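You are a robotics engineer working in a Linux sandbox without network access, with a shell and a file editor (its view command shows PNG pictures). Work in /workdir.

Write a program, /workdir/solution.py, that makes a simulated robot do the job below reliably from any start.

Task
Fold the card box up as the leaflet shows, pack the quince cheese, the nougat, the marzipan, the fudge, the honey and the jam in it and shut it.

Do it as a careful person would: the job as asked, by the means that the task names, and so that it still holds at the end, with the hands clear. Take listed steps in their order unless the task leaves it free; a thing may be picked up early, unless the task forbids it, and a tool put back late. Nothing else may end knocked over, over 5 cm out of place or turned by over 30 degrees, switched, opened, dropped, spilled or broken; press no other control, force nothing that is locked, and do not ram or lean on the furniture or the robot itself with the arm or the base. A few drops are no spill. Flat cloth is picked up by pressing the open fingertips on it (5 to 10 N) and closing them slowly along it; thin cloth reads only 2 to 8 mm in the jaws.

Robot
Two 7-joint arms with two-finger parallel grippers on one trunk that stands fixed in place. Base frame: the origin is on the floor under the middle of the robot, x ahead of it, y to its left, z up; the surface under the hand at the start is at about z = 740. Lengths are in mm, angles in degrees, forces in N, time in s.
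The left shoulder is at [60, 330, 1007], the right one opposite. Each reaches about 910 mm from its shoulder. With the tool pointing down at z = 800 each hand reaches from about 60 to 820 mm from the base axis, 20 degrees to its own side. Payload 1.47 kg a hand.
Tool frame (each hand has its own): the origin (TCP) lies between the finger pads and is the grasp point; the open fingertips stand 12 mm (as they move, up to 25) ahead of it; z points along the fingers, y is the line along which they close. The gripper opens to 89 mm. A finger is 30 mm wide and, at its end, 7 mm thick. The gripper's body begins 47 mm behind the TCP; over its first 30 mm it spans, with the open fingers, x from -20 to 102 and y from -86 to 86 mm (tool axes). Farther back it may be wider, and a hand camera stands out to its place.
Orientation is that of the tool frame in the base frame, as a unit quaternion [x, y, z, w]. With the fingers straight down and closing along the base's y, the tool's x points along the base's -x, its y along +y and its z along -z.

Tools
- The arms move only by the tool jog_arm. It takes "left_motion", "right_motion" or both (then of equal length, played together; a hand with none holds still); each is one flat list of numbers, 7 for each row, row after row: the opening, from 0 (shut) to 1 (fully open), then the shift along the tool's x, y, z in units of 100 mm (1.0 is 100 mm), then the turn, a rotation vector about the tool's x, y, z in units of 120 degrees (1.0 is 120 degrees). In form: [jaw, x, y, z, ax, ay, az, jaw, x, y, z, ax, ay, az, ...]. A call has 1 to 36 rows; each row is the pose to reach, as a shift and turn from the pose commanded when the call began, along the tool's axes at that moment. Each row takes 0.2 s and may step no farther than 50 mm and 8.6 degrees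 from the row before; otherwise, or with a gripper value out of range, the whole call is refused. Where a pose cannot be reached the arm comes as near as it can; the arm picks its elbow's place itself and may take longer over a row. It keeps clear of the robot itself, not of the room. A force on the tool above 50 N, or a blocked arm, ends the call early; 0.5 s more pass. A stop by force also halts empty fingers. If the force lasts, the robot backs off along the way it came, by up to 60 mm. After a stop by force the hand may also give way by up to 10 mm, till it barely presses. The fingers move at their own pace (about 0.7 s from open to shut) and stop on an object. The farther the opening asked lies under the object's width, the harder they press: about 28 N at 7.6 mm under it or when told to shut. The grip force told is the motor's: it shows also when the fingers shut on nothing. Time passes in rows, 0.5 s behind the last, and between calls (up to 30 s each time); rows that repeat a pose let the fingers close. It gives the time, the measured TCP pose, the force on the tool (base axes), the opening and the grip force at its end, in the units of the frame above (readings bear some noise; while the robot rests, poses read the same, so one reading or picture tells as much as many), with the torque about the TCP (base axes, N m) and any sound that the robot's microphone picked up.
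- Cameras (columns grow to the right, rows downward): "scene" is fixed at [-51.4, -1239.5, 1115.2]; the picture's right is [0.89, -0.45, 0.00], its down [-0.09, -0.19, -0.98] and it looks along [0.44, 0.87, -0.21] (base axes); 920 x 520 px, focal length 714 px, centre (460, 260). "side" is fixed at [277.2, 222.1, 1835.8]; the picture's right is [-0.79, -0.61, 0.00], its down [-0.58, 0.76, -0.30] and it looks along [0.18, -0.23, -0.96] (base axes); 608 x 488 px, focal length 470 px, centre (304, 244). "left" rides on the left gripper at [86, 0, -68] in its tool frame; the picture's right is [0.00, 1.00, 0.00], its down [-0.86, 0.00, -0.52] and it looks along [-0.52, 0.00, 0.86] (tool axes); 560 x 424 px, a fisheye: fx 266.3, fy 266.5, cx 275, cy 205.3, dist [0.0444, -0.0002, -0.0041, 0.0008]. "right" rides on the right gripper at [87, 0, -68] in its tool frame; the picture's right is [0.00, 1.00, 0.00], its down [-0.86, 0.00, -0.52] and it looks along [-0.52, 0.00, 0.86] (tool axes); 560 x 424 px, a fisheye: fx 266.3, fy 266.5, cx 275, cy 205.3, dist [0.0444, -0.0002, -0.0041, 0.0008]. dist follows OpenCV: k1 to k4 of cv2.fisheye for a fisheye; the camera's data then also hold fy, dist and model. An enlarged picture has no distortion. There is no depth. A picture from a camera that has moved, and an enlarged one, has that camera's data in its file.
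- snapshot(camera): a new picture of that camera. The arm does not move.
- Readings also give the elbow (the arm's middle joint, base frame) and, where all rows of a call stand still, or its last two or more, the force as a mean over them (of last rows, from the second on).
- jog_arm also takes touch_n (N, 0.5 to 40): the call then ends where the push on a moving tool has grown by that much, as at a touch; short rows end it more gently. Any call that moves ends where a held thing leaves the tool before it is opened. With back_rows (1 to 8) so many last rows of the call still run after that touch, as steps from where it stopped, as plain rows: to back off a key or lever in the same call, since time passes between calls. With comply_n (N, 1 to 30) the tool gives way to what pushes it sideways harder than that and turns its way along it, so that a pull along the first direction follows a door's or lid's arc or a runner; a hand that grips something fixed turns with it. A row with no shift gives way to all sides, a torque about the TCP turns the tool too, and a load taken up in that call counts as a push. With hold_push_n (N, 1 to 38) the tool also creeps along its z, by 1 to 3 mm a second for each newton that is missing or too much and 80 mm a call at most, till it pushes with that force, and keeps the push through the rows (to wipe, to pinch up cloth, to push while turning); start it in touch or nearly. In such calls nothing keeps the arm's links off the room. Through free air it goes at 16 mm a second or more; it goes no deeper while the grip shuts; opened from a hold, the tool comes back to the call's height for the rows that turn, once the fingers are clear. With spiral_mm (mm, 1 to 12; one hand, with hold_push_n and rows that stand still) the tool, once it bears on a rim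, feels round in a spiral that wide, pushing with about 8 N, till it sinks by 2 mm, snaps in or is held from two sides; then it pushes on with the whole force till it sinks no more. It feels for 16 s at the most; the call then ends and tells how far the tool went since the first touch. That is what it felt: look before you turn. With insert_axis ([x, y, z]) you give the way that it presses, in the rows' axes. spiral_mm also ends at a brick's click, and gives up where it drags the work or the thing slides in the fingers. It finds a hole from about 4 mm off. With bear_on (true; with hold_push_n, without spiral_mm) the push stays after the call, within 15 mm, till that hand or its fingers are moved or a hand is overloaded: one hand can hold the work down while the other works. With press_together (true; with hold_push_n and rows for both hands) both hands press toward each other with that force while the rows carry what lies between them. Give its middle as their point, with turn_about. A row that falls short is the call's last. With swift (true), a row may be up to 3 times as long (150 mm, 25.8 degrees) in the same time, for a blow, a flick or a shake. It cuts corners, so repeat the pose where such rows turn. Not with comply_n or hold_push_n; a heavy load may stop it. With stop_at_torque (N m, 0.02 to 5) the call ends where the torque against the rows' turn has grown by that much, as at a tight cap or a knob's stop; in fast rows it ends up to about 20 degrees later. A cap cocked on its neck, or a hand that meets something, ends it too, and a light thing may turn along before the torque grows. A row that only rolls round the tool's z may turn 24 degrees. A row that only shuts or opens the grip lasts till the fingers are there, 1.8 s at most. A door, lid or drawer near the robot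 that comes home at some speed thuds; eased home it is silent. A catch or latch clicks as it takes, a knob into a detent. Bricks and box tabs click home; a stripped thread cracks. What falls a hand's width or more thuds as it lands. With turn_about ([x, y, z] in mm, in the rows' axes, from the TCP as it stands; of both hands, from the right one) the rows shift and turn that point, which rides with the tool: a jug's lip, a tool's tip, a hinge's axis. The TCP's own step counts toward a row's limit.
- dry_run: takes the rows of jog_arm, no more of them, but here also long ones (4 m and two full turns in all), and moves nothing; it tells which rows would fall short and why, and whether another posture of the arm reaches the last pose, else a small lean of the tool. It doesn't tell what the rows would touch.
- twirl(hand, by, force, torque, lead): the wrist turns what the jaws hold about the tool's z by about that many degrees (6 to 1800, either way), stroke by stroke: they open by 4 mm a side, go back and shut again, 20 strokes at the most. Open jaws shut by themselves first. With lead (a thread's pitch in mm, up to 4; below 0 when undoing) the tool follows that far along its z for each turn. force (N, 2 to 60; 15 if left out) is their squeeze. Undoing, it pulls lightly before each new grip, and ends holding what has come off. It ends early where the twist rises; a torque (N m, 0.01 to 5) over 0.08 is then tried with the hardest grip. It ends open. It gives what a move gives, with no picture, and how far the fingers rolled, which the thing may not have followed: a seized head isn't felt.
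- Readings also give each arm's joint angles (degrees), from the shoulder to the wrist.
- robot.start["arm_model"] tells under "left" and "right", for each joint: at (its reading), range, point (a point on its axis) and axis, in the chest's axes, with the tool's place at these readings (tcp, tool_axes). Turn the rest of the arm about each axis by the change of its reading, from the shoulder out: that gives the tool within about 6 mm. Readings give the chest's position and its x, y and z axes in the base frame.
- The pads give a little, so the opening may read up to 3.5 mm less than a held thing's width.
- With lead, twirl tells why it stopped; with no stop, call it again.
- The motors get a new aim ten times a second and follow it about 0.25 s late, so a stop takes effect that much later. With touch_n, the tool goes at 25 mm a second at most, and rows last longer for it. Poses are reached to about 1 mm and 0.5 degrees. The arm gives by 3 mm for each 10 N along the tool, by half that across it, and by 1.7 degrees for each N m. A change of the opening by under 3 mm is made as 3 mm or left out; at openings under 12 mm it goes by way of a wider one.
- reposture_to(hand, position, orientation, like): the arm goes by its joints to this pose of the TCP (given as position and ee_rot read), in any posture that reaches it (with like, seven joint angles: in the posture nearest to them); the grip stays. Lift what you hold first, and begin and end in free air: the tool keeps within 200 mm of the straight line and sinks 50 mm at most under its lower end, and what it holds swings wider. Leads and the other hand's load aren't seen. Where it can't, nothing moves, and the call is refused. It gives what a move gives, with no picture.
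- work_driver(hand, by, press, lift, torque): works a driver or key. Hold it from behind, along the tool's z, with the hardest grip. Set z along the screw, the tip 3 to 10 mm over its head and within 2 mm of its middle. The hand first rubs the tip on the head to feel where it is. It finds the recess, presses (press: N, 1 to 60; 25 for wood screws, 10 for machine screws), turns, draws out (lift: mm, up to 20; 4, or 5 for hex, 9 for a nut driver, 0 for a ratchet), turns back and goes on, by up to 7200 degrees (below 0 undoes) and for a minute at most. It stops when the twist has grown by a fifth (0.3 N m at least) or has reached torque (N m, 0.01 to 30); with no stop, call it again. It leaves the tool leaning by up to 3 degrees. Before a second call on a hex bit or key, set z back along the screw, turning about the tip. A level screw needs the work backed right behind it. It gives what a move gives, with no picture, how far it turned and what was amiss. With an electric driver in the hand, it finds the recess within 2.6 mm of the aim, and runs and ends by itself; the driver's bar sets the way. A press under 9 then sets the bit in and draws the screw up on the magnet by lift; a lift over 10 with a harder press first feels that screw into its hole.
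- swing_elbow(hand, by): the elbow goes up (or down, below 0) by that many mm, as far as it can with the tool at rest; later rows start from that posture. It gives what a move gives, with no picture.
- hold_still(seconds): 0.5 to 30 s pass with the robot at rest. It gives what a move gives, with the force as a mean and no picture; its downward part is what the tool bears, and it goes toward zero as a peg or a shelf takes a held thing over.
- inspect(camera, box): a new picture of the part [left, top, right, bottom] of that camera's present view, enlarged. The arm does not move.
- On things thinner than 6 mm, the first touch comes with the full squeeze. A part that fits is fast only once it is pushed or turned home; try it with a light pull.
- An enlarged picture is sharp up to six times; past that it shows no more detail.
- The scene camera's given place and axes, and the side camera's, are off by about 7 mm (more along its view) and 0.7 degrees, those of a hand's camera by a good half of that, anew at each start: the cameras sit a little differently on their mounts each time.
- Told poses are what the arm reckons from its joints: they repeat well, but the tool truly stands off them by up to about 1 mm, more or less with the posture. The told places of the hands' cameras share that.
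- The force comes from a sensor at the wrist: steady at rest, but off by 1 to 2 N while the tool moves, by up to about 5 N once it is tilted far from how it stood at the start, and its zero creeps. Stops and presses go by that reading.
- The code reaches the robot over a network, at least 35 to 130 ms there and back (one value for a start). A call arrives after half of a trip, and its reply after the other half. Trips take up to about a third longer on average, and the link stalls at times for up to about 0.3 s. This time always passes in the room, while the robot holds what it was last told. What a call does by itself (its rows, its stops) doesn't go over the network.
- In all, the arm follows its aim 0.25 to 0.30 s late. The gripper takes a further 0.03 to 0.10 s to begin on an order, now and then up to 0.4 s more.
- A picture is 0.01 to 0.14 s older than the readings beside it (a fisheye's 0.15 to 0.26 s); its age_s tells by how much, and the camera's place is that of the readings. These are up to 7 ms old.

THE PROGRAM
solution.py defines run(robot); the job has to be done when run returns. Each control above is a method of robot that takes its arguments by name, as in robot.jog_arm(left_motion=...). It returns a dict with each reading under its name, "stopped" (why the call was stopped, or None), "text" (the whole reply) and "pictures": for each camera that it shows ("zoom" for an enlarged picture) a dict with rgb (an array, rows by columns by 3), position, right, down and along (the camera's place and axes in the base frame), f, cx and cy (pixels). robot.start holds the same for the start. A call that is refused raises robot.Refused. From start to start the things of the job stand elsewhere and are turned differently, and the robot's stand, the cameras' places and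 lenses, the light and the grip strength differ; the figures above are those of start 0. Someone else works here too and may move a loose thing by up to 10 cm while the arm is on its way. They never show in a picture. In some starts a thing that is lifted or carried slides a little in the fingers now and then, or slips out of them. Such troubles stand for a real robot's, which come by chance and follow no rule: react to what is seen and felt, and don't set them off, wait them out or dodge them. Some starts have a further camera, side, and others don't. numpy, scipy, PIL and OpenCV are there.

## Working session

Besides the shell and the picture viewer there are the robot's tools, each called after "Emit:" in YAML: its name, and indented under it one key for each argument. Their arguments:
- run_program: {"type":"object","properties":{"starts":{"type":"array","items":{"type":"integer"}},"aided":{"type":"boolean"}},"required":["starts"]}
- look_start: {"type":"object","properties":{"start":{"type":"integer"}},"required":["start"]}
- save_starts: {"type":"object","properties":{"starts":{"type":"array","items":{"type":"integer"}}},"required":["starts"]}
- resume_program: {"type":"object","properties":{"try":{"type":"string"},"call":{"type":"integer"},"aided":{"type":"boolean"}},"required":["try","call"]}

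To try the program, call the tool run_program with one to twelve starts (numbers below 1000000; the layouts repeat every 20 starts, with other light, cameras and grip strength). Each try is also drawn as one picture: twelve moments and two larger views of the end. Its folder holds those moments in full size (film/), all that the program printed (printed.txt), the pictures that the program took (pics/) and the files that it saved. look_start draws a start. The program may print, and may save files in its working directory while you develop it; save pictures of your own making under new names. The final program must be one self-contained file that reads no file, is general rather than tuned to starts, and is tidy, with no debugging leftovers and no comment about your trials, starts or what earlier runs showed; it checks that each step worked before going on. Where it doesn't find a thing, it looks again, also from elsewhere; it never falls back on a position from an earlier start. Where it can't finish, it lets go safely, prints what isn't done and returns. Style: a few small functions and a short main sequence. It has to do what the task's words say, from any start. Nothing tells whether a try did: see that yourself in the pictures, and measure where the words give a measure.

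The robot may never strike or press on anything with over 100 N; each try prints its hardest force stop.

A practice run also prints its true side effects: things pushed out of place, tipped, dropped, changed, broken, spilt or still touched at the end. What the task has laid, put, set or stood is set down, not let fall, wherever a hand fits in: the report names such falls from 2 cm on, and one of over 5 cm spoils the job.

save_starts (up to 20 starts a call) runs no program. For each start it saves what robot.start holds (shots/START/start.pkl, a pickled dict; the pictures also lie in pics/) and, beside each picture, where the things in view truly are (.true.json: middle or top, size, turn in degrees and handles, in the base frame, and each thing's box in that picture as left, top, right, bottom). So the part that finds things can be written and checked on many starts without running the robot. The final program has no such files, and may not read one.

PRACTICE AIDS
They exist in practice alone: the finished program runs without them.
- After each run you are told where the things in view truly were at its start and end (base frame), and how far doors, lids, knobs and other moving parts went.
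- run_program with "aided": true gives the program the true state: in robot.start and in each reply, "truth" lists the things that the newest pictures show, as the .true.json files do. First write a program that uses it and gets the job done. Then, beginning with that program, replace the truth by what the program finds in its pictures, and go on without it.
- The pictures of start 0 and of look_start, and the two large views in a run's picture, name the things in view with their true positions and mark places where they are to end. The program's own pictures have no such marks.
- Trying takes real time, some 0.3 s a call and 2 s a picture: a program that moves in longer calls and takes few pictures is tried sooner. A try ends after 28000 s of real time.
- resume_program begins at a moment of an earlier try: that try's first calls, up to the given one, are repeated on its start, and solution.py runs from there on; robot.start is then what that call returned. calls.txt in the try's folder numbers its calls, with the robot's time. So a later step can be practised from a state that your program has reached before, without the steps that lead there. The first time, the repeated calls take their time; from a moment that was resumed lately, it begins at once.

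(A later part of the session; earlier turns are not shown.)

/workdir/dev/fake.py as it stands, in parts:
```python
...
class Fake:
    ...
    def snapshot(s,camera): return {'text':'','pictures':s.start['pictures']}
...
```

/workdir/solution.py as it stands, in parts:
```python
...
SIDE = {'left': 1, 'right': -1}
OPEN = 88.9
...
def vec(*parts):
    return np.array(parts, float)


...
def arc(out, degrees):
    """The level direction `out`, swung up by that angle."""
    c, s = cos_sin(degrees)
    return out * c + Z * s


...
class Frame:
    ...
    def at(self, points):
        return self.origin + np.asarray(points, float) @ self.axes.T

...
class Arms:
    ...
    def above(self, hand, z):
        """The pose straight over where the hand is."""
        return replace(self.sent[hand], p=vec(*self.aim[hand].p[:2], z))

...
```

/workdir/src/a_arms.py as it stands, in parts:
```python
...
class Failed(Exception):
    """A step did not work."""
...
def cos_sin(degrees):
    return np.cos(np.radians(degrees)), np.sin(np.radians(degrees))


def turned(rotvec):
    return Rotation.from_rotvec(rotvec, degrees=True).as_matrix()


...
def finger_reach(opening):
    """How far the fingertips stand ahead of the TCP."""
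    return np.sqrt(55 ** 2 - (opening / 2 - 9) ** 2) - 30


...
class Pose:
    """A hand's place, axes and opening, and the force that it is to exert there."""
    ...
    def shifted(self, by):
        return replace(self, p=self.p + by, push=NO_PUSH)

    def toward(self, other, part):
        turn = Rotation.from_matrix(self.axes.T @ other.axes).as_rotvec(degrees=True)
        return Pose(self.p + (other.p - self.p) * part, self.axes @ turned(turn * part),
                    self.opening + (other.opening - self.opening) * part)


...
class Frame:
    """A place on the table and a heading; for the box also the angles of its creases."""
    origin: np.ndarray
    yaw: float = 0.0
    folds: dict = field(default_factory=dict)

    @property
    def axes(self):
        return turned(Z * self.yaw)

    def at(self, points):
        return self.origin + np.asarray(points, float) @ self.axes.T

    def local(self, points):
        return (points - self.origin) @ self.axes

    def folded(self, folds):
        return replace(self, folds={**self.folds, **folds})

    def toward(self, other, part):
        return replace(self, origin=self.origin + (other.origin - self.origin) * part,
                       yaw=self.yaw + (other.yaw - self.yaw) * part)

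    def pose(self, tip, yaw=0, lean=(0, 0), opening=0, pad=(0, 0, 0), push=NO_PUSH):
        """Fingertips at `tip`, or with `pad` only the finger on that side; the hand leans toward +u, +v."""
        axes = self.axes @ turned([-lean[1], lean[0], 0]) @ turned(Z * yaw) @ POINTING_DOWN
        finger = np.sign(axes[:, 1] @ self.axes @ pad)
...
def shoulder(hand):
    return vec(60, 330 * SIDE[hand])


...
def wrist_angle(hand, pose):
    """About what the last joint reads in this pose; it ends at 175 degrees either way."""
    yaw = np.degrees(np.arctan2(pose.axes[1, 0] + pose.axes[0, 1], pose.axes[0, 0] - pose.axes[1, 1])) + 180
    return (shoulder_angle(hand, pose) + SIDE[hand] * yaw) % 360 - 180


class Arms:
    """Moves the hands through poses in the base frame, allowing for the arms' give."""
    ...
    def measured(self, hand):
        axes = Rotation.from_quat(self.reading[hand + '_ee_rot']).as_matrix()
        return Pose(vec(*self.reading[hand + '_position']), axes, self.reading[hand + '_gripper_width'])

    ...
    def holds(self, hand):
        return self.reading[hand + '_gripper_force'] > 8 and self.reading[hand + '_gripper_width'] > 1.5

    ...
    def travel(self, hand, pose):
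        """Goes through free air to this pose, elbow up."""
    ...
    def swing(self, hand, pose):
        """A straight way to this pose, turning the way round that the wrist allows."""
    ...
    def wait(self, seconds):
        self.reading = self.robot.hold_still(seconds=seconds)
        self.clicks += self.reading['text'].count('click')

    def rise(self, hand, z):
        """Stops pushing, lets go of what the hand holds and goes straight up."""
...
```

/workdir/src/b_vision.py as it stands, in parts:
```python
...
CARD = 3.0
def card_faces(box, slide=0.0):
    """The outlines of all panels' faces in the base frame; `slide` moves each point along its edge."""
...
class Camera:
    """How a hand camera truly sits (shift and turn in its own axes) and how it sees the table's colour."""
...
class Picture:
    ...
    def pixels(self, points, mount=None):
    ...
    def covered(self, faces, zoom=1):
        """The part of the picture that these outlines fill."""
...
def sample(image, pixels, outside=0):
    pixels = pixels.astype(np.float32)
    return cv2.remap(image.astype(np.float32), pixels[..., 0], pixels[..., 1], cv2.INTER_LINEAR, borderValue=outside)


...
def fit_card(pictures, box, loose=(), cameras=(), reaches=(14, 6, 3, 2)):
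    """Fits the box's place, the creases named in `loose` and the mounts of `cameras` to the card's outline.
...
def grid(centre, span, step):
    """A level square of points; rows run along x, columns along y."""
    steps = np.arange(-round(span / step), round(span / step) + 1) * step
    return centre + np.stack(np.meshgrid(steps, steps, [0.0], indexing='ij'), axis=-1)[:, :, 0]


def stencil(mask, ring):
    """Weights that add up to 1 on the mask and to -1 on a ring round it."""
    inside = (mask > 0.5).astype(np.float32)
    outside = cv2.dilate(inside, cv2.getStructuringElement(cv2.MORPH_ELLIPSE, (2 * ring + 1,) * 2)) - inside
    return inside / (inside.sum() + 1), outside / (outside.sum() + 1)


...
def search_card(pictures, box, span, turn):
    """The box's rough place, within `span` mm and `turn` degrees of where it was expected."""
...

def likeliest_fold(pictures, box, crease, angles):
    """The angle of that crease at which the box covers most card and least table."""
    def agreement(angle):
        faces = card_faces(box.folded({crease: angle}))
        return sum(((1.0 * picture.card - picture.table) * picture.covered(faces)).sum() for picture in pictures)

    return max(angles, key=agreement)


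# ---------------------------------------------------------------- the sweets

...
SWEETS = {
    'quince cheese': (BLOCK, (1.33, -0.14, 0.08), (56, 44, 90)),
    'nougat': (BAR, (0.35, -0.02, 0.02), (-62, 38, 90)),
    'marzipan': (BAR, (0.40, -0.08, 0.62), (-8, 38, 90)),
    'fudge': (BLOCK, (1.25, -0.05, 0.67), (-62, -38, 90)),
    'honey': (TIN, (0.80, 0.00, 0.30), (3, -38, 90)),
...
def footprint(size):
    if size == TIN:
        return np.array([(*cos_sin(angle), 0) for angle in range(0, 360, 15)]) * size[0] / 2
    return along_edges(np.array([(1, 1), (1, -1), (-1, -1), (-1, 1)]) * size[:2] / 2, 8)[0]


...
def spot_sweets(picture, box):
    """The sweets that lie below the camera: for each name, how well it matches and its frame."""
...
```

```bash
cd /workdir; python3 - <<'E'
s=open('src/b_vision.py').read()
old=s[s.index("def likeliest_fold"):s.index("# ---------------------------------------------------------------- the sweets")]
s=s.replace(old,'''def likeliest_fold(pictures, box, crease):
    """The angle of that crease at which the box covers most card and least table; in doubt, the expected one."""
    def agreement(angle):
        faces = card_faces(box.folded({crease: angle}))
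        seen = sum(((1.0 * picture.card - picture.table) * picture.covered(faces)).sum() for picture in pictures)
        return seen - 2 * abs(angle - box.folds.get(crease, 0))

    return max(range(0, 121, 5), key=agreement)


''')
open('src/b_vision.py','w').write(s)
E
cat > src/c_bench.py <<'E'


# ---------------------------------------------------------------- the bench

MAP_STEP = 6
# Each hand's views of the table: fingertip place (x, y toward its own side, z) and yaw.
SURVEY = [(330, 430, 310, 40), (330, 130, 310, -10), (480, 120, 280, 90), (470, 150, 280, 180),
          (440, 40, 110, 270), (470, 250, 280, 270)]


class Bench:
    """The arms, and what their cameras have seen of the table, the box and the sweets."""

    def __init__(self, robot):
        self.arms = Arms(robot)
        self.cameras = {hand: Camera() for hand in SIDE}
        self.box = Frame(vec(470, -20, 740))
        self.locked = set()
        self.sweets = {}
        self.map = grid(self.box.origin, 750, MAP_STEP)
        self.room = self.near = self.far = None

    def place(self, x, y, yaw=0):
        return Frame(vec(x, y, self.box.origin[2]), yaw)

    def picture(self, hand):
        self.arms.wait(0.5)
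        return Picture(self.arms.robot.snapshot(camera=hand)['pictures'][hand], self.cameras[hand])

    def rest(self, hand, aside=250, z=250):
        """Takes the hand up and out to its own side, shut, with its camera on the box."""
        place = self.place(min(self.box.origin[0], 500), SIDE[hand] * aside)
        pose = place.pose(Z * z, SIDE[hand] * 270)
        if np.linalg.norm(pose.p - self.arms.aim[hand].p) > 5:
            self.arms.rise(hand, place.origin[2] + 150)
            self.arms.travel(hand, pose)
        if self.arms.sent[hand].opening > 0:
            self.arms.go({hand: [pose] * 2})

    def withdraw(self, *place):
        """Rests both hands; the one that holds the card down goes last."""
        for hand in sorted(SIDE, key=lambda hand: -self.arms.aim[hand].push[2]):
            self.rest(hand, *place)

    def tour(self, shift=0):
        """Pictures of the whole table."""
        pictures = []
        self.withdraw()
        for hand, side in SIDE.items():
            for x, y, z, yaw in SURVEY:
                if z > 250 or not self.box.folds:
                    self.arms.travel(hand, self.place(x - shift, side * (y + shift), side * yaw).pose(Z * z))
                    pictures.append(self.picture(hand))
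            self.rest(hand)
        return pictures

    def note_sweets(self, pictures):
        """Keeps the best sighting of each sweet in these pictures; returns the names seen."""
        best = {}
        for picture in pictures:
            for name, (score, frame) in spot_sweets(picture, self.box).items():
                if score > best.get(name, 0):
                    best[name], self.sweets[name] = score, frame
        return set(best)

    def survey(self):
        """Finds the blank, the sweets and the free table, and learns how the cameras sit."""
        for shift in (0, 30, -30):
            pictures = self.tour(shift)
            rough = search_card(pictures[1::len(SURVEY)], self.box, 260, 64)
            self.box, share = fit_card(pictures, rough, cameras=list(self.cameras.values()))
            if share > 0.6 and self.note_sweets(pictures) == set(SWEETS):
                return self.map_table(pictures)
        raise Failed('the blank and the six sweets were not all found')

    def map_table(self, pictures):
        """Works out each place's distance from the table's edges and the leaflet, and where these stand."""
        faces = card_faces(self.box)
        top = sum(sample(picture.table | picture.covered(faces), picture.pixels(self.map)) > 0.5 for picture in pictures)
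        top = cv2.morphologyEx((top > 0).astype(np.uint8), cv2.MORPH_OPEN, disc(2))
        labels = cv2.connectedComponents(cv2.morphologyEx(top, cv2.MORPH_CLOSE, disc(8)))[1]
        top = (labels == np.bincount(labels[labels > 0]).argmax()).astype(np.uint8)
        inside, outside = (cv2.distanceTransform(mask, cv2.DIST_L2, 5) for mask in (top, 1 - top))
        self.room = MAP_STEP * (inside - outside)
        x, y = self.map[:, 0, 0], self.map[0, :, 1]
        self.near = np.median(x[top.argmax(axis=0)[top.any(axis=0)]])
        self.far = x[top[:, abs(y - 60) < 260].mean(axis=1) > 0.97].max()

    def room_at(self, points):
        return sample(self.room, (points - self.map[0, 0])[None, :, 1::-1] / MAP_STEP, -99)[0]

    def look(self, *creases):
        """Rests the hands and measures where the box is and how far these creases are folded."""
        for place in ((250, 250), (200, 330), (330, 300)):
            self.withdraw(*place)
            pictures = [self.picture(hand) for hand in SIDE]
            box = search_card(pictures, self.box, 130, 24)
            for crease in creases:
                box = box.folded({crease: likeliest_fold(pictures, box, crease)})
            box, share = fit_card(pictures, box, loose=[crease for crease in box.folds if crease not in self.locked])
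            if share > 0.45:
                self.box = box
                return
        raise Failed('the box was not found')

    def attempt(self, action, done, creases=None, tries=4):
        """Acts and looks till `done(box)`; `creases` gives the angles that the action should leave."""
        for _ in range(tries):
            try:
                action(self.arms, self.box)
                self.box = self.box.folded(creases or {})
            except Failed as failure:
                print('Interrupted:', failure)
            self.look(*creases or {})
            if done(self.box):
                return
        raise Failed('it did not work in %d tries' % tries)
E
python3 - <<'E'
s=open('/workdir/src/b_vision.py').read()
s=s.replace('''def stencil(mask, ring):''','''def disc(radius):
    return cv2.getStructuringElement(cv2.MORPH_ELLIPSE, (2 * radius + 1,) * 2)


def stencil(mask, ring):''').replace("cv2.dilate(inside, cv2.getStructuringElement(cv2.MORPH_ELLIPSE, (2 * ring + 1,) * 2)) - inside","cv2.dilate(inside, disc(ring)) - inside")
open('/workdir/src/b_vision.py','w').write(s)
E
cat > src/d_fold.py <<'E'


# ---------------------------------------------------------------- moving the box

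def feel_table(bench):
    """Touches the blank to learn the table's height."""
    arms, box = bench.arms, bench.box
    arms.travel('right', box.pose((0, -40, 100), -30))
    if not arms.go({'right': box.pose((0, -40, -20), -30)}, touch=3):
        raise Failed('the table was not felt')
    level = arms.measured('right').p[2] - finger_reach(0) - CARD
    bench.box = replace(box, origin=vec(*box.origin[:2], level))


def way_to(box, goal):
    return [box.toward(goal, part) for part in np.linspace(0, 1, 7)[1:]]


def is_at(box, goal):
    return np.linalg.norm(box.origin - goal.origin) < 20 and abs(box.yaw - goal.yaw) < 4


def slide_blank(arms, box, goal):
    """Slides the flat blank with a fingertip of each hand."""
    def tip(hand, frame, z=CARD, force=0):
        spot = (0, 250 if hand == 'left' else -40, z)
        return frame.pose(spot, SIDE[hand] * 60, lean=(0, SIDE[hand] * 8), push=-Z * force)

    for hand in SIDE:
        arms.travel(hand, tip(hand, box, 100))
    arms.go({hand: tip(hand, box, 14) for hand in SIDE})
    arms.go({hand: tip(hand, box, force=10) for hand in SIDE}, 40)
    arms.go({hand: [tip(hand, frame, force=10) for frame in way_to(box, goal)] for hand in SIDE}, 60)
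    arms.go({hand: [tip(hand, goal), tip(hand, goal, 20)] for hand in SIDE}, 40)


def front_grip(box, z=18, opening=0, force=0):
    return box.pose((0, -88, z), opening=opening, push=-Z * force)


def take_front(arms, box, force=0):
    """The right hand pinches the front wall, and presses the box down by it."""
    arms.travel('right', front_grip(box, 110))
    arms.go({'right': [front_grip(box, 80, 36), front_grip(box, 18, 36), *[front_grip(box)] * 4]}, 120)
    if not arms.holds('right'):
        raise Failed('the front wall was missed')
    arms.go({'right': front_grip(box, force=force)})


def slide_box(arms, box, goal):
    take_front(arms, box)
    arms.go({'right': [front_grip(frame) for frame in way_to(box, goal)]}, 60)


# ---------------------------------------------------------------- folding

def pin_down(arms, box, hand, spot, lean, force):
    """Presses the card on the table with shut fingers; returns the pose that does so."""
    def tip(z, push=0):
        return box.pose((*spot, z), lean=lean, push=-Z * push)

    arms.travel(hand, tip(100))
    arms.go({hand: tip(14)})
    arms.go({hand: [tip(5.5), tip(5.5, 18)]}, 40)
    pin = Pose(arms.measured(hand).p, tip(0).axes, 0, -Z * force)
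    arms.go({hand: pin})
    return pin


@dataclass
class Flap:
    """A panel that one hand folds up with its outer finger, while the other hand pins the card down."""
    arms: Arms
    box: Frame
    pin: Pose
    hinge: np.ndarray
    out: np.ndarray
    length: float
    hand: str
    yaw: float
    opening: float = 60

    def pad(self, reach, z, lean=5, push=NO_PUSH, opening=None):
        """The outer finger's pad this far out from the crease and this high."""
        return self.box.pose(self.hinge + self.out * reach + Z * z, self.yaw, self.out[:2] * lean,
                             self.opening if opening is None else opening, self.out, push)

    def behind(self, angle, radius, lean, force):
        """The pad on the back of the panel, which stands at that angle."""
        normal = arc(self.out, angle + 90)
        spot = radius * arc(self.out, angle) + (Z - normal) * CARD / 2
        return self.pad(spot @ self.out, spot[2], lean, force * normal)

    def go(self, way, speed=60):
        """Goes this way, and braces the pinning hand against what it pushes with."""
        other = next(hand for hand in SIDE if hand != self.hand)
        pins = [replace(self.pin, push=self.pin.push - 0.6 * pose.push * (1, 1, 0)) for pose in way]
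        self.arms.go({self.hand: way, other: pins}, speed)

    def bend(self, *stages, speed=60):
        self.go([self.behind(*stage) for stage in stages], speed)

    def approach(self, stand_off=9):
        self.arms.travel(self.hand, self.pad(self.length + stand_off, 100))
        self.arms.go({self.hand: [self.pad(self.length + stand_off, z) for z in (40, 8)]})

    def lift(self, force, top=75, fade=(1, 0.75, 0.5, 0.25), lag=(0, 2, 6)):
        """Presses on the flat panel's edge, so that friction takes the edge up along its arc."""
        edge = self.pad(self.length, 0, push=-2 * Z - force * self.out)
        self.go([self.pad(self.length + 9, 0, push=-2 * Z), self.pad(self.length, 0, push=-2 * Z), edge], 40)
        offset = (self.arms.measured(self.hand).p - edge.p) @ self.box.axes @ self.out
        way = []
        for angle in [angle for angle in (0, 6, 12, 19, 26, 33, 40, 47, 54, 62, 75) if angle <= top]:
            c, s = cos_sin(angle)
            push = (4 * min(1, angle / 12) * arc(self.out, angle + 90)
                    - force * np.interp(angle, (12, 28, 45, 75), fade) * arc(self.out, angle))
            way.append(self.pad(self.length * c + offset, self.length * s - np.interp(angle, (45, 62, 75), lag), push=push))
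        self.go(way)

    def stand_up(self, angle, force, **lifting):
        """Brings the panel from this angle to nearly upright."""
        self.approach()
        if angle < 30:
            self.lift(force, **lifting)
        else:
            self.bend((angle - 15, self.length - 6, 5, 0), (75, self.length - 8, 5, 4))


def fold_side(arms, box, s):
    """Folds a side wall far over, so that it springs back to upright."""
    pin = pin_down(arms, box, 'left', (-s * 66, 35), (-s * 12, 20), 30)
    side = Flap(arms, box, pin, vec(s * 106.5, -10, 0), s * U, 51.5, 'right', -90)
    side.stand_up(box.folds.get(('side', s), 0), 18)
    side.bend((90, 38, 8, 6), (110, 38, 14, 6), (131, 40, 20, 6))
    side.bend((140, 42, 16, 14), (147, 42, 14, 14), speed=40)
    arms.wait(2)
    side.bend((147, 42, 14, 9))
    arms.wait(5)
    side.bend((130, 42, 14, 5), (105, 40, 12, 3), (75, 45, 8, 0), (55, 48, 8, 0), speed=80)


def fold_ear(arms, box, hand, s, e, angle, seconds):
    """Sweeps an ear in with shut fingers, then opens them astride the side wall and bends the ear far over."""
    def sweep(angle, radius, z=7):
        c, n = cos_sin(angle)
        along, inward = vec(-s * n, e * c, 0), vec(-s * c, -e * n, 0)
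        tip = vec(s * 106.5, e * 88, z) + radius * along - 16.5 * inward
        return box.pose(tip, e * (90 - s * (90 - max(angle, 0))), -8 * inward[:2])

    def astride(u, v, opening, z=20):
        return box.pose((s * u, e * (v + 15), z), e * 90, opening=opening, pad=-s * U)

    u, v = vec(106.5, 88) + vec(*cos_sin(angle)) @ [[1.5, 34], [-34, 1.5]]
    arms.travel(hand, sweep(-35, 46, 110))
    arms.go({hand: sweep(-35, 46)})
    arms.go({hand: [sweep(-10, 46), sweep(15, 46), sweep(35, 44), sweep(60, 36), sweep(80, 28, 9),
                    astride(82, 90, 10, 14), astride(84, 90, 25, 18), astride(84, 90, 38), astride(86, 80, 38),
                    astride(86, 78, 26), astride(88, 62, 23), astride(u, v, 111 - u)]}, 80)
    arms.wait(seconds)
    arms.go({hand: [astride(86, 70, 25), astride(86, 88, 25), astride(86, 112, 25), astride(86, 112, 25, 110)]}, 80)
    arms.go({hand: [astride(86, 112, 0, 110)] * 2})


def fold_front_ear(arms, box, s):
    pin_down(arms, box, 'left', (0, 60), (0, 28), 28)
    fold_ear(arms, box, 'right', s, -1, 148, 2)


def fold_back_ear(arms, box, s):
    take_front(arms, box, 15)
    fold_ear(arms, box, 'left', s, 1, 160, 8)


def fold_inner_wall(arms, box):
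    """Creases the front's inner wall beforehand, so that it will roll over the wall."""
    pin = pin_down(arms, box, 'left', (0, 60), (0, 28), 32)
    inner = Flap(arms, box, pin, vec(0, -143.5, 0), -V, 53.5, 'right', 0, 86)
    inner.stand_up(box.folds.get('rim', 0), 20, fade=(1, 0.45, 0.2, 0), lag=(0, 1, 4))
    inner.bend((90, 38, 8, 5), (110, 38, 14, 5), (128, 40, 20, 5))
    arms.wait(4)
    inner.bend((100, 40, 12, 3), (65, 45, 8, 0), (45, 48, 8, 0), speed=80)


def roll_front(arms, box):
    """Stands the front wall up, rolls its inner wall over the ears and presses the tabs into their slots."""
    def span(outer, inner, z, lean, push):
        """The outer finger `outer` mm inside the crease, the inner one at `inner` and height z."""
        c, s = cos_sin(lean)
        return wall.pad(-outer, z - (inner - outer) * s / c, lean, vec(0, *push), (inner - outer) / c)

    pin = pin_down(arms, box, 'left', (0, 60), (0, 28), 32)
    wall = Flap(arms, box, pin, vec(0, -91.5, 0), -V, 55, 'right', 0, 86)
    wall.approach(40)
    wall.lift(18, top=62)
    wall.go([wall.pad(15, 46, 12, vec(0, 5, 1)), wall.pad(5, 44, 20, 5 * V),
             *[wall.pad(5, 44, lean, 4 * V) for lean in (32, 45, 58)],
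             *[wall.pad(5, 44, 58, 4 * V, opening) for opening in (76, 68, 68, 68, 68)]])
    for stage in ((-5, 34, 82, 44, (3, 0)), (-5, 36, 70, 33, (3, -2)), (-5, 35, 60, 24, (2, -4)),
                  (-4, 32, 50, 14, (2, -5)), (-3, 25, 38, 4, (2, -5)), (-2, 16, 26, 0, (1, -3))):
        wall.go([span(*stage)], 40)
    press_tabs(arms, box)


def press_tabs(arms, box):
    """Pinches the double wall low down and draws it up a little, which lets the tabs click home."""
    stages = [(-3, 20, 27), (-3, 12, 31), (-3, 8, 31), *[(-2, 8, 26)] * 2, *[(-2, 8, 22)] * 2, *[(-2, 9, 18)] * 2,
              *[(-2, 10, 14)] * 2, *[(0, 11, 8)] * 2, *[(3, 11, 0)] * 3, *[(3, 16, 0)] * 3, *[(-12, 14, 30)] * 3]
    arms.go({'right': [box.pose((0, inward - 91.5, z), opening=opening, pad=-V) for inward, z, opening in stages]}, 30)


def fold_wing(arms, box, s):
    pin = pin_down(arms, box, 'right', (-s * 55, 200), (-s * 10, -25), 29)
    wing = Flap(arms, box, pin, vec(s * 102, 245, 0), s * U, 42.5, 'left', 270)
    wing.stand_up(box.folds.get(('wing', s), 0), 21)
    wing.bend((90, 29, 15, 5), (112, 29, 15, 8))
    arms.wait(2)
    wing.bend((100, 29, 15, 2), (80, 29, 15, 2), (45, 33, 12, 0), speed=80)


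def fold_flap(arms, box):
    """Lifts the lid's flap, then bends it far over with shut fingers, so that it springs back to just past upright."""
    def shut_behind(angle, force=0, lift=0):
        normal = arc(V, angle + 90)
        tip = flap.hinge + 35 * arc(V, angle) + (Z - normal) * CARD / 2 + 15 * V + Z * lift
        return box.pose(tip, 180, (0, 8), push=force * normal)

    pin = pin_down(arms, box, 'right', (0, 185), (0, -30), 33)
    flap = Flap(arms, box, pin, vec(0, 315.5, 0), V, 43, 'left', 180)
    flap.stand_up(box.folds.get('flap', 0), 24)
    flap.bend((90, 32, 15, 5), (112, 32, 15, 8))
    flap.bend((100, 32, 15, 2), (80, 32, 15, 2), (45, 34, 12, 0), speed=80)
    arms.rise('left', box.origin[2] + 120)
    arms.go({'left': [shut_behind(45, lift=70), shut_behind(45, lift=70), shut_behind(45)]})
    flap.go([shut_behind(angle, 3) for angle in range(65, 155, 20)] + [shut_behind(165, 6)])
    arms.wait(7)
    flap.go([shut_behind(angle) for angle in (145, 125, 105, 85, 70)], 100)


def raise_lid(arms, box):
    """Lifts the lid by its flap, then pushes it over from below, so that the back wall stays well up."""
    hinge = vec(0, 91.5, CARD / 2)

    def at_flap(angle, opening, up=16, pull=0):
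        tip = hinge + 224 * arc(V, angle) + up * arc(V, angle + 97)
        return box.pose(tip, 180, (0, -angle - 7), opening, push=pull * (arc(V, angle) + 0.4 * arc(V, angle + 90)))

    def under(tip, lean=50):
        return box.pose(tip, 180, (0, lean), 86, V)

    take_front(arms, box, 15)
    start = box.folds.get('back', 0)
    if start < 10:
        arms.travel('left', at_flap(0, 0, 110))
        arms.go({'left': [at_flap(0, 30, 80), at_flap(0, 30), *[at_flap(0, 0)] * 4]})
        if not arms.holds('left'):
            raise Failed('the flap was missed')
        arms.go({'left': [at_flap(angle, 0, pull=3) for angle in range(8, 49, 8)]}, 120)
        arms.wait(3)
        arms.go({'left': [*[at_flap(angle, 0) for angle in (38, 30, 22, 14)], *[at_flap(14, 40)] * 3, at_flap(14, 40, 55)]}, 150)
    else:
        arms.travel('left', under((0, 380, 200), 10))
    arms.go({'left': [under((0, 360, 100), 10), under((0, 350, 40), 45), under((0, 335, 14), 45), under((0, 298, 14), 45)]})
    arms.go({'left': [*[under(hinge + 207 * arc(V, angle), 45) for angle in range(14, 45, 10)],
                      *[under(hinge + 205 * arc(V, angle)) for angle in range(54, 95, 10)],
                      under(hinge + 203 * arc(V, 105))]}, 120)
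    arms.wait(7)
    arms.go({'left': [*[under(hinge + 205 * arc(V, angle)) for angle in range(95, 54, -10)],
                      under(hinge + 290 * arc(V, 50)), box.pose((0, 360, 220), 180, (0, 10), 60)]}, 150)
E
grep -h -n "overbend\|fold_flap\|reear" runs/04[4-9]*/*.py runs/05*/*.py 2>/dev/null | grep -v "def " | sort | uniq | head; ls runs/050_start11
```

```text
247:        fold_flap(A,true_frame(A),keep,V(s*102,250,0),V(s,0,0),40,270,21,112,2,le=15)
251:    fold_flap(A,true_frame(A),keep,V(0,315.5,0),V(0,1,0),42.5,180,24,162,7,le=30)
282:    overbend(A,B,'left',V(0,315.5,0),V(0,1,0),42.5,270,50,165,7)
290:    for s in (1,-1): reear(A,true_frame(A),'left',s,1,155,7)
calls.txt
data.txt
film
film.png
full.txt
log.txt
pics
printed.txt
solution.py
z_011_up.png
z_017_turned.png
z_056_abort.png
```

```bash
cd /workdir; for r in 044 045 046 047 048 049 050; do echo "== $r"; awk '/^def main/{p=1} /^def run/{p=0} p' runs/${r}_start11/solution.py | cut -c1-170 | head -14; done; cut -c1-150 runs/045_start11/log.txt | head -14
```

```text
== 044
def main(A):
    B=true_frame(A)
    A.cmd['right'].w=0
    B=Frame(B.P(0,-100),B.yaw)
    A.go(right=B.pose((0,-88,18),0,(0,0),0),speed=80,tag='drag')
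    unclamp(A,B); B=true_frame(A)
    A.go(left=[rise(A,'left'),B.pose((0,350,130),180,w=60),B.pose((0,400,130),270,w=60)],tag='park')
    for s in (-1,1):
        A.go(left=[rise(A,'left'),B.pose((0,400,130),270,w=60)],tag='park')
        keep=hold(A,B,'right',(-s*55,200),(-s*10,-25),29)
        fold_flap(A,true_frame(A),keep,V(s*102,250,0),V(s,0,0),40,270,21,112,2,le=15)
        A.go(right=rise(A,'right'))
    A.go(left=[rise(A,'left'),B.pose((0,400,130),180,w=60)],tag='park')
    keep=hold(A,B,'right',(0,185),(0,-30),33)
== 045
def main(A):
    B=true_frame(A)
    A.zoom('over',B.P(0,310,30),200); A.snap('left'); A.snap('right')
    m=A.measured('left'); log(B.R.T@(m.p-B.c), B.R.T@m.R, B.R.T@(np.array(A.truth['card box lid flap']['centre'])-B.c))
== 046
def main(A):
    B=true_frame(A)
    clamp(A,B,8)
    overbend(A,B,'left',V(0,315.5,0),V(0,1,0),42.5,270,50,165,7)
    B=true_frame(A); raise_lid(A,B)
    to=Frame((440,-60),-90); turn_box(A,true_frame(A),to); unclamp(A,to); A.zoom('turned',to.P(0,50,100),450)
    B=true_frame(A)
    A.go(right=B.pose((250,0,120),90))
    for n in ITEMS:
        if n=='honey': A.go(left=B.pose((-250,0,120),90))
        pack(A,B,n)
    A.go(right=B.pose((250,0,120),90)); A.zoom('packed',to.P(0,50,100),450,'side')
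== 047
def main(A):
    B=true_frame(A)
    A.cmd['right'].w=0
    B=true_frame(A); raise_lid(A,B)
    if A.angle('back wall')<35: raise Abort('wall')
    to=Frame((440,-60),-90); turn_box(A,true_frame(A),to); unclamp(A,to); A.zoom('turned',to.P(0,50,100),450)
    B=true_frame(A)
    A.go(right=B.pose((250,0,120),90))
    for n in ITEMS:
        if n=='honey': A.go(left=B.pose((-250,0,120),90))
        pack(A,B,n)
    A.go(right=B.pose((250,0,120),90)); A.zoom('packed',to.P(0,50,100),450,'side')
== 048
def main(A):
    B=true_frame(A)
    A.cmd['right'].w=0
    B=true_frame(A); raise_lid(A,B)
    if A.angle('back wall')<35: raise Abort('wall')
    to=Frame((440,-60),-90); turn_box(A,true_frame(A),to); unclamp(A,to); A.zoom('turned',to.P(0,50,100),450)
    B=true_frame(A)
    A.go(right=B.pose((250,0,120),90))
    for n in ITEMS:
        if n=='honey': A.go(left=B.pose((-250,0,120),90))
        pack(A,B,n)
    A.go(right=B.pose((250,0,120),90)); A.zoom('packed',to.P(0,50,100),450,'side')
== 049
def main(A):
    B=true_frame(A)
    A.cmd['right'].w=0
    A.go(left=B.pose((0,250,110),180))
    for s in (1,-1): reear(A,true_frame(A),'left',s,1,155,7)
    A.go(left=B.pose((0,250,110),180))
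    B=true_frame(A); raise_lid(A,B)
    if A.truth['card box lid flap']['centre'][2]<900: raise Abort('wall')
    to=Frame((440,-60),-90); turn_box(A,true_frame(A),to); unclamp(A,to); A.zoom('turned',to.P(0,50,100),450)
    B=true_frame(A)
    A.go(right=B.pose((250,0,120),90))
    for n in ITEMS:
        if n=='honey': A.go(left=B.pose((-250,0,120),90))
        pack(A,B,n)
== 050
def main(A):
    B=true_frame(A)
    A.cmd['right'].w=0
    B=true_frame(A); raise_lid(A,B)
    if A.truth['card box lid flap']['centre'][2]<900: raise Abort('wall')
    to=Frame((440,-60),-90); turn_box(A,true_frame(A),to); unclamp(A,to); A.zoom('turned',to.P(0,50,100),450)
    B=true_frame(A)
    A.go(right=B.pose((250,0,120),90))
    for n in ITEMS:
        if n=='honey': A.go(left=B.pose((-250,0,120),90))
        pack(A,B,n)
    A.go(right=B.pose((250,0,120),90)); A.zoom('packed',to.P(0,50,100),450,'side')
[ -0.6 268.6  43.1] [[ 1.  -0.  -0. ]
 [-0.  -0.9 -0.5]
 [-0.   0.5 -0.9]] [ -1.2 299.   15. ]
```

```bash
cd /workdir; python3 - <<'E'
s=open('src/d_fold.py').read()
old=s[s.index("    def shut_behind(angle, force=0, lift=0):"):s.index("def raise_lid")]
s=s.replace(old,'''    def shut_behind(angle, force=0, radius=35):
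        normal = arc(V, angle + 90)
        tip = flap.hinge + radius * arc(V, angle) + (Z - normal) * CARD / 2 + 15 * V
        return box.pose(tip, 270, (0, 8), push=force * normal)

    pin = pin_down(arms, box, 'right', (0, 185), (0, -30), 33)
    flap = Flap(arms, box, pin, vec(0, 315.5, 0), V, 43, 'left', 180)
    flap.stand_up(box.folds.get('flap', 0), 24)
    flap.bend((90, 32, 15, 5), (112, 32, 15, 8))
    flap.bend((100, 32, 15, 2), (80, 32, 15, 2), (45, 34, 12, 0), speed=80)
    arms.rise('left', box.origin[2] + 110)
    beside = shut_behind(20, radius=52)
    arms.go({'left': [beside.shifted(70 * Z), beside]})
    flap.go([shut_behind(angle, 3) for angle in range(45, 155, 20)] + [shut_behind(165, 6)])
    arms.wait(7)
    flap.go([shut_behind(angle) for angle in (145, 125, 105, 85, 70)], 100)


''')
s+='''

def crease(bench, action, name, expected, least, *which):
    """Folds one crease, till it rests at `least` degrees or more."""
    bench.attempt(lambda arms, box: action(arms, box, *which), lambda box: box.folds[name] >= least, {name: expected})


def slide(bench, action, goal):
    if not is_at(bench.box, goal):
        bench.attempt(lambda arms, box: action(arms, box, goal), lambda box: is_at(box, goal), goal=goal)


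def latch_front(bench):
    tray = dict.fromkeys([('side', 1), ('side', -1), ('ear', 1, -1), ('ear', -1, -1), 'front', 'rim', 'inner'], 90)
    before = bench.arms.clicks
    bench.attempt(roll_front, lambda box: bench.arms.clicks >= before + 2, tray, tries=1)
    bench.box, bench.locked = bench.box.folded(tray), set(tray)


def fold_tray(bench):
    for s in (1, -1):
        crease(bench, fold_side, ('side', s), 86, 76, s)
    for s in (1, -1):
        crease(bench, fold_front_ear, ('ear', s, -1), 80, 45, s)
    crease(bench, fold_inner_wall, 'rim', 65, 45)
    latch_front(bench)
    for s in (1, -1):
        crease(bench, fold_back_ear, ('ear', s, 1), 90, 45, s)


def fold_lid(bench):
    slide(bench, slide_box, bench.creasing_place)
    for s in (1, -1):
        crease(bench, fold_wing, ('wing', s), 65, 50, s)
    crease(bench, fold_flap, 'flap', 97, 88)
    bench.attempt(raise_lid, lambda box: box.folds['back'] >= 25, {'back': 38, 'lid': 6})
    slide(bench, slide_box, bench.packing_place)
'''
open('src/d_fold.py','w').write(s)

s=open('src/c_bench.py').read()
old=s[s.index("    def look(self"):]
s=s.replace(old,'''    def look(self, creases=(), expected=None):
        """Rests the hands and measures where the box is and how far these creases are folded."""
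        for place in ((250, 250), (200, 330), (330, 300)):
            self.withdraw(*place)
            pictures = [self.picture(hand) for hand in SIDE]
            guesses = [self.box] + ([replace(expected, folds=self.box.folds)] if expected else [])
            box, share = max((self.measure(pictures, guess, creases) for guess in guesses), key=lambda fit: fit[1])
            if share > 0.45:
                self.box = box
                return
        raise Failed('the box was not found')

    def measure(self, pictures, guess, creases):
        box = search_card(pictures, guess, 150, 48)
        for crease in creases:
            box = box.folded({crease: likeliest_fold(pictures, box, crease)})
        return fit_card(pictures, box, loose=[crease for crease in box.folds if crease not in self.locked])

    def attempt(self, action, done, creases={}, goal=None, tries=4):
        """Acts and looks till `done(box)`. The action should leave these creases at these angles, or the box at `goal`."""
        for _ in range(tries):
            try:
                action(self.arms, self.box)
            except Failed as failure:
                print('Interrupted:', failure)
            self.box = self.box.folded(creases)
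            self.look(creases, goal)
            if done(self.box):
                return
        raise Failed(f'it did not work in {tries} tries')
''')
s=s.replace('''    def picture(self, hand):''','''    @property
    def folding_place(self):
        return self.place(min(max(430, self.near + 115), self.far - 200), 0)

    @property
    def creasing_place(self):
        return self.place(self.folding_place.origin[0], -110)

    @property
    def packing_place(self):
        return self.place(max(min(400, self.far - 235), self.near + 80), 20, -90)

    def picture(self, hand):''')
open('src/c_bench.py','w').write(s)
E
cat > src/e_pack.py <<'E'


# ---------------------------------------------------------------- moving the sweets

@dataclass
class Grasp:
    """A hand on a sweet: the sweet's frame turned to the hand's yaw, the hand's lean, and the width that it spans."""
    hand: str
    frame: Frame
    lean: float
    width: float

    def pose(self, z=9, slack=-4, frame=None):
        return (frame or self.frame).pose(Z * z, lean=(self.lean, 0), opening=min(self.width + slack, OPEN))


def distances(points, others):
    """From each point to the nearest of the others, seen from above."""
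    others = np.reshape(others, (-1, 3))
    return np.linalg.norm(points[..., None, :2] - others[:, :2], axis=-1).min(axis=-1, initial=999)


def finger_room(bench, name, grasp):
    """The gap between the open fingers and the other sweets."""
    fingers = [(u, side * (grasp.width / 2 + v), 0) for u in (-15, 0, 15) for v in (7, 14, 21) for side in (1, -1)]
    others = [frame.at(footprint(SWEETS[other][0]) * part)
              for other, frame in bench.sweets.items() if other != name for part in (1, 0.7)]
    return distances(grasp.frame.at(fingers), np.vstack(others)).min()


def awkwardness(bench, name, grasp):
    pose = grasp.pose()
    wrist = np.linalg.norm((pose.p - 250 * pose.axes[:, 2])[:2] - shoulder(grasp.hand))
    body = pose.p + np.array([(95, 0, -60), (0, 65, -50), (0, -65, -50), (-50, 0, -110)]) @ pose.axes.T
    near_leaflet = np.clip(10 - bench.room_at(body), 0, 50) * (body[:, 0] > bench.far - 20)
    turn = wrist_angle(grasp.hand, pose)
    return (20 * max(0, 10 - finger_room(bench, name, grasp)) + 3 * max(0, wrist - 660) + near_leaflet.sum()
            + abs(grasp.lean) + 30 * (grasp.width > SWEETS[name][0][1]) + abs(turn + 110) / 10 + 999 * (abs(turn) > 160))


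def best_grasp(bench, name):
    sweet, size = bench.sweets[name], SWEETS[name][0]
    hand = 'left' if sweet.origin[1] > 0 else 'right'
    grasps = [Grasp(hand, replace(sweet, yaw=sweet.yaw + turn), lean, size[turn % 180 == 0])
              for turn in range(0, 360, 15 if size == TIN else 90) for lean in (0, -20, 20)]
    return min(grasps, key=lambda grasp: awkwardness(bench, name, grasp))


def sight(bench, name):
    """Hovers over the sweet, looking again and from elsewhere till it is seen right below the hand."""
    for misses in range(5):
        grasp = best_grasp(bench, name)
        for z in (110, 260):
            bench.arms.travel(grasp.hand, grasp.pose(z))
            seen = name in bench.note_sweets([bench.picture(grasp.hand)], name)
            if seen:
                break
        else:
            bench.note_sweets(bench.tour(15 * misses))
        if seen and z == 110 and np.linalg.norm(bench.sweets[name].origin - grasp.frame.origin) < 20:
            return best_grasp(bench, name)
    raise Failed(f'the {name} was not found')


def pick(bench, name):
    arms, grasp = bench.arms, sight(bench, name)
    hand = grasp.hand
    arms.go({hand: arms.swing(hand, grasp.pose(90, 16)) + [grasp.pose(32, 16)]})
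    if arms.go({hand: grasp.pose(9, 16)}, touch=4):
        raise Failed(f'the fingers landed on something beside the {name}')
    arms.go({hand: [grasp.pose()] * 4})
    if not arms.holds(hand) or abs(arms.measured(hand).opening - grasp.width) > 5:
        raise Failed(f'the {name} was not gripped squarely')
    arms.go({hand: grasp.pose(40)}, 100)
    return grasp


def carry(bench, name, grasp, way):
    """Carries the sweet, and keeps note of where it would be if it slipped."""
    arms = bench.arms
    try:
        arms.go({grasp.hand: way}, 150)
    finally:
        bench.sweets[name] = bench.place(*arms.measured(grasp.hand).p[:2], grasp.frame.yaw)
    if not arms.holds(grasp.hand):
        raise Failed(f'the {name} slipped out')


def set_down(bench, name, grasp, spot):
    """Lowers the sweet till it stands, and lets go; tells whether it came down as far as it should."""
    arms, hand = bench.arms, grasp.hand
    carry(bench, name, grasp, [grasp.pose(36, frame=spot)])
    arms.go({hand: grasp.pose(5, frame=spot)}, touch=3)
    if arms.measured(hand).p[2] > grasp.pose(20, frame=spot).p[2]:
        return False
    arms.go({hand: [replace(arms.sent[hand], opening=grasp.width + 6)] * 3 + [grasp.pose(90, 6, spot)]})
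    bench.sweets[name] = replace(spot, yaw=spot.yaw + 90 * (grasp.width > SWEETS[name][0][1]))
    return True


def swept_card(bench):
    """Points of the card on its way to where it is folded."""
    goal = bench.packing_place if bench.locked else bench.folding_place
    return np.vstack([face[::3] for frame in [bench.box, *way_to(bench.box, goal)] for face in card_faces(frame)[::2]])


def side_room(points):
    """How far these points are outside the strip that the hands and the card need."""
    return np.maximum(points[..., 1] - 410, -280 - points[..., 1])


def park(bench, name, grasp):
    """Sets the held sweet down on free table, well to the side."""
    spots = bench.map[::2, ::2].reshape(-1, 3)
    spots = spots[(SIDE[grasp.hand] * spots[:, 1] > 200) & (bench.room_at(spots) > 30)]
    reach = np.linalg.norm(spots[:, :2] - shoulder(grasp.hand), axis=1)
    margins = [2 * (bench.room_at(spots) - 55), side_room(spots) - 20, reach - 260, 2 * (600 - reach),
               3 * (distances(spots, swept_card(bench)) - 60),
               3 * (distances(spots, [frame.origin for other, frame in bench.sweets.items() if other != name]) - 100)]
    x, y, _ = spots[np.argmax(np.minimum(margins, 0).sum(axis=0) - side_room(spots) / 10 - reach / 100)]
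    spot = bench.place(x, y, SIDE[grasp.hand] * 90)
    height = max(40, grasp.frame.local(bench.arms.aim[grasp.hand].p)[2] - finger_reach(grasp.width))
    carry(bench, name, grasp, bench.arms.swing(grasp.hand, grasp.pose(height, frame=spot)))
    if not set_down(bench, name, grasp, spot):
        raise Failed(f'there was no room for the {name}')


def put_in(bench, name, grasp):
    """Carries the held sweet in over the side wall, in front of the lid, and sets it in its place."""
    u, v, heading = SWEETS[name][2]
    box, side = bench.box, SIDE[grasp.hand]
    yaw = box.yaw + heading + 180 * (heading == 0 and side > 0)
    gate, entry, spot = (Frame(box.at((u, v, CARD)), yaw) for u, v in ((-side * 190, -30), (-side * 60, -30), (u, v)))
    carry(bench, name, grasp, bench.arms.swing(grasp.hand, grasp.pose(40, frame=gate))
          + [grasp.pose(72, frame=frame) for frame in (gate, entry, spot)])
    down = set_down(bench, name, grasp, spot)
    bench.arms.go({grasp.hand: [replace(grasp.pose(z, frame=frame), opening=bench.arms.sent[grasp.hand].opening)
                                for z, frame in ((90, spot), (90, entry), (90, gate))]})
    if not down:
        park(bench, name, grasp)


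def in_the_way(bench):
    card = swept_card(bench)
    return [name for name, sweet in bench.sweets.items()
            if side_room(sweet.origin) < 0 or distances(sweet.origin, card) < 50
            or finger_room(bench, name, best_grasp(bench, name)) < 8]


def move_sweet(bench, name, packing):
    """One try at moving a sweet aside or into the box; a sweet that is awkward to hold goes aside first."""
    try:
        bench.rest('left' if best_grasp(bench, name).hand == 'right' else 'right')
        grasp = pick(bench, name)
        plain = grasp.lean == 0 and grasp.width == SWEETS[name][0][1]
        (put_in if packing and plain else park)(bench, name, grasp)
    except Failed as failure:
        print('Interrupted:', failure)
        bench.withdraw()


def make_room(bench):
    for _ in range(16):
        names = in_the_way(bench)
        if not names:
            return
        move_sweet(bench, min(names, key=lambda name: awkwardness(bench, name, best_grasp(bench, name))), False)
    raise Failed('the sweets could not be moved aside')


def is_packed(bench, name):
    u, v, _ = bench.box.local(bench.sweets[name].origin)
    return np.hypot(u - SWEETS[name][2][0], v - SWEETS[name][2][1]) < 10


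def pack(bench):
    for _ in range(20):
        missing = [name for name in SWEETS if not is_packed(bench, name)]
        if not missing:
            return
        move_sweet(bench, missing[0], True)
        bench.look()
    raise Failed('still not packed: ' + ', '.join(missing))


# ---------------------------------------------------------------- shutting the lid

# By the lid's slope: the hand's tilt, its heading back from sideways, its roll, and its opening.
CRADLES = np.array([(44, 55, 20, 12, 55), (70, 50, 20, 18, 42), (90, 45, 20, 25, 36), (110, 45, 20, 32, 34),
                    (135, 40, 20, 48, 37), (160, 38, 15, 62, 42), (180, 30, 0, 90, 50)], float)


def finger_surface(opening, side):
    return np.array([(x, side * (opening / 2 + outer * min(13.5, 7 + back * 0.55)), finger_reach(opening) - back)
                     for x in (-15, 0, 15) for outer in (0, 1) for back in range(50)])


def cradle(box, back, lid, along, aside=96, gap=0, wider=0):
    """Both hands astride the lid's edges, `along` mm from its crease: one finger on the lid, one on the wing."""
    slope = back + lid
    tilt, heading, roll, opening = (np.interp(slope, CRADLES[:, 0], column) for column in CRADLES.T[1:])
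    opening += wider
    z = -arc(vec(*cos_sin(heading), 0), 90 - tilt)
    y = turned(-z * roll) @ np.cross(z, Z) / cos_sin(tilt)[1]
    axes, lid_axes = np.column_stack([np.cross(y, z), y, z]), turned(U * slope)
    on_lid, on_wing = (finger_surface(opening, side) @ axes.T @ lid_axes for side in (1, -1))
    offset = (vec(98 + 0.8 * wider, along, 0) - on_wing[on_wing[:, 0].argmin()]) * (1, 1, 0)
    height = -CARD / 2 - gap - on_lid[on_lid[:, 0] + offset[0] < 103.5, 2].max()
    p = vec(0, 91.5, CARD / 2) + 51 * arc(V, back) + lid_axes @ (offset + (aside - 98, 0, height))
    mirror = np.diag([-1.0, 1, 1])
    return {'right': Pose(box.at(p), box.axes @ axes, opening),
            'left': Pose(box.at(mirror @ p), box.axes @ mirror @ axes @ np.diag([1.0, -1, 1]), opening)}


def shut_lid(arms, box):
    """Swings the lid over with the wings squeezed in, and lets them and the flap slide down inside the walls."""
    def go(speed, *stages, **options):
        poses = [cradle(box, *stage, **options) for stage in stages]
        arms.go({hand: [pose[hand] for pose in poses] for hand in SIDE}, speed)

    back, lid = box.folds['back'], box.folds['lid']
    for hand, side in SIDE.items():
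        arms.travel(hand, box.pose((-side * 260, 120, 150), 90 + side * 60))
    go(200, (back, lid, 105, 160, 8))
    go(80, (back, lid, 105, 120, 6), (back, lid, 105, 112, 2))
    go(80, *[(angle, lid + more, *rest) for angle, more, *rest in
             ((50, 2, 125, 112), (62, 4, 142, 108), (62, 4, 142), (75, 7, 134)) if angle > back])
    go(80, (87, lid + 11, 126), *[stage for stage in ((88, 26, 119), (88, 36, 113), (88, 48, 110), (88, 60, 110), (88, 72, 110))
                                  if stage[1] > lid + 11])
    go(30, *[(88, 72, 110)] * 3, wider=25)
    go(40, (88, 80, 110), (90, 90, 110), wider=25)
    arms.go({hand: arms.aim[hand].shifted(10 * (Z - SIDE[hand] * box.axes @ U)) for hand in SIDE})


def shut(bench):
    bench.attempt(shut_lid, lambda box: box.folds['back'] + box.folds['lid'] > 170,
                  {'back': 90, 'lid': 90, ('wing', 1): 90, ('wing', -1): 90}, tries=1)


# ---------------------------------------------------------------- the job

def prepare(bench):
    bench.survey()
    feel_table(bench)
    make_room(bench)
    bench.look()
    slide(bench, slide_blank, bench.folding_place)


def run(robot):
    bench = Bench(robot)
    steps = [(prepare, 'making room'), (fold_tray, 'folding the tray'), (fold_lid, 'folding the lid'),
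             (pack, 'packing the sweets'), (shut, 'shutting the box')]
    for number, (step, _) in enumerate(steps):
        try:
            step(bench)
        except Failed as failure:
            print(f'Stopped, because {failure}. Not done:', ', '.join(name for _, name in steps[number:]))
            bench.withdraw()
            return
    print('The box is folded, packed and shut.')
E
python3 - <<'E'
s=open('/workdir/src/c_bench.py').read()
old=s[s.index("    def note_sweets"):s.index("    def survey")]
s=s.replace(old,'''    def note_sweets(self, pictures, *names):
        """Keeps the best sighting in these pictures of each named sweet, or of all; returns the names seen."""
        best = {}
        for picture in pictures:
            for name, (score, frame) in spot_sweets(picture, self.box).items():
                if name in (names or SWEETS) and score > best.get(name, 0):
                    best[name], self.sweets[name] = score, frame
        return set(best)

''')
open('/workdir/src/c_bench.py','w').write(s)
E
cat src/model.py | cut -c1-100; sed -n 1,200p dev/joints.py | head -30
```

```text
MODEL={'left': {'at': [37.5, -22.04, -15.54, 122.44, -5.87, 78.86, -155.85], 'range': [[-175.0, 175.
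import sys,re,glob,json
d=glob.glob('/workdir/runs/'+sys.argv[1]+'*')[0]; h=sys.argv[2]; last=None
import numpy as np
for b in ('\n'+open(d+'/full.txt').read()).split('\n#')[1:]:
    try: g=lambda n: np.array(json.loads(re.search(h+'_'+n+r': (\[.*?\])',b)[1])); p=g('position')
    except: continue
    if last is None or np.linalg.norm(p-last)>float(sys.argv[3]): print(b.split()[0],p.round().astype(int),g('joint angles').round().astype(int),g('elbow').round().astype(int)); last=p
```

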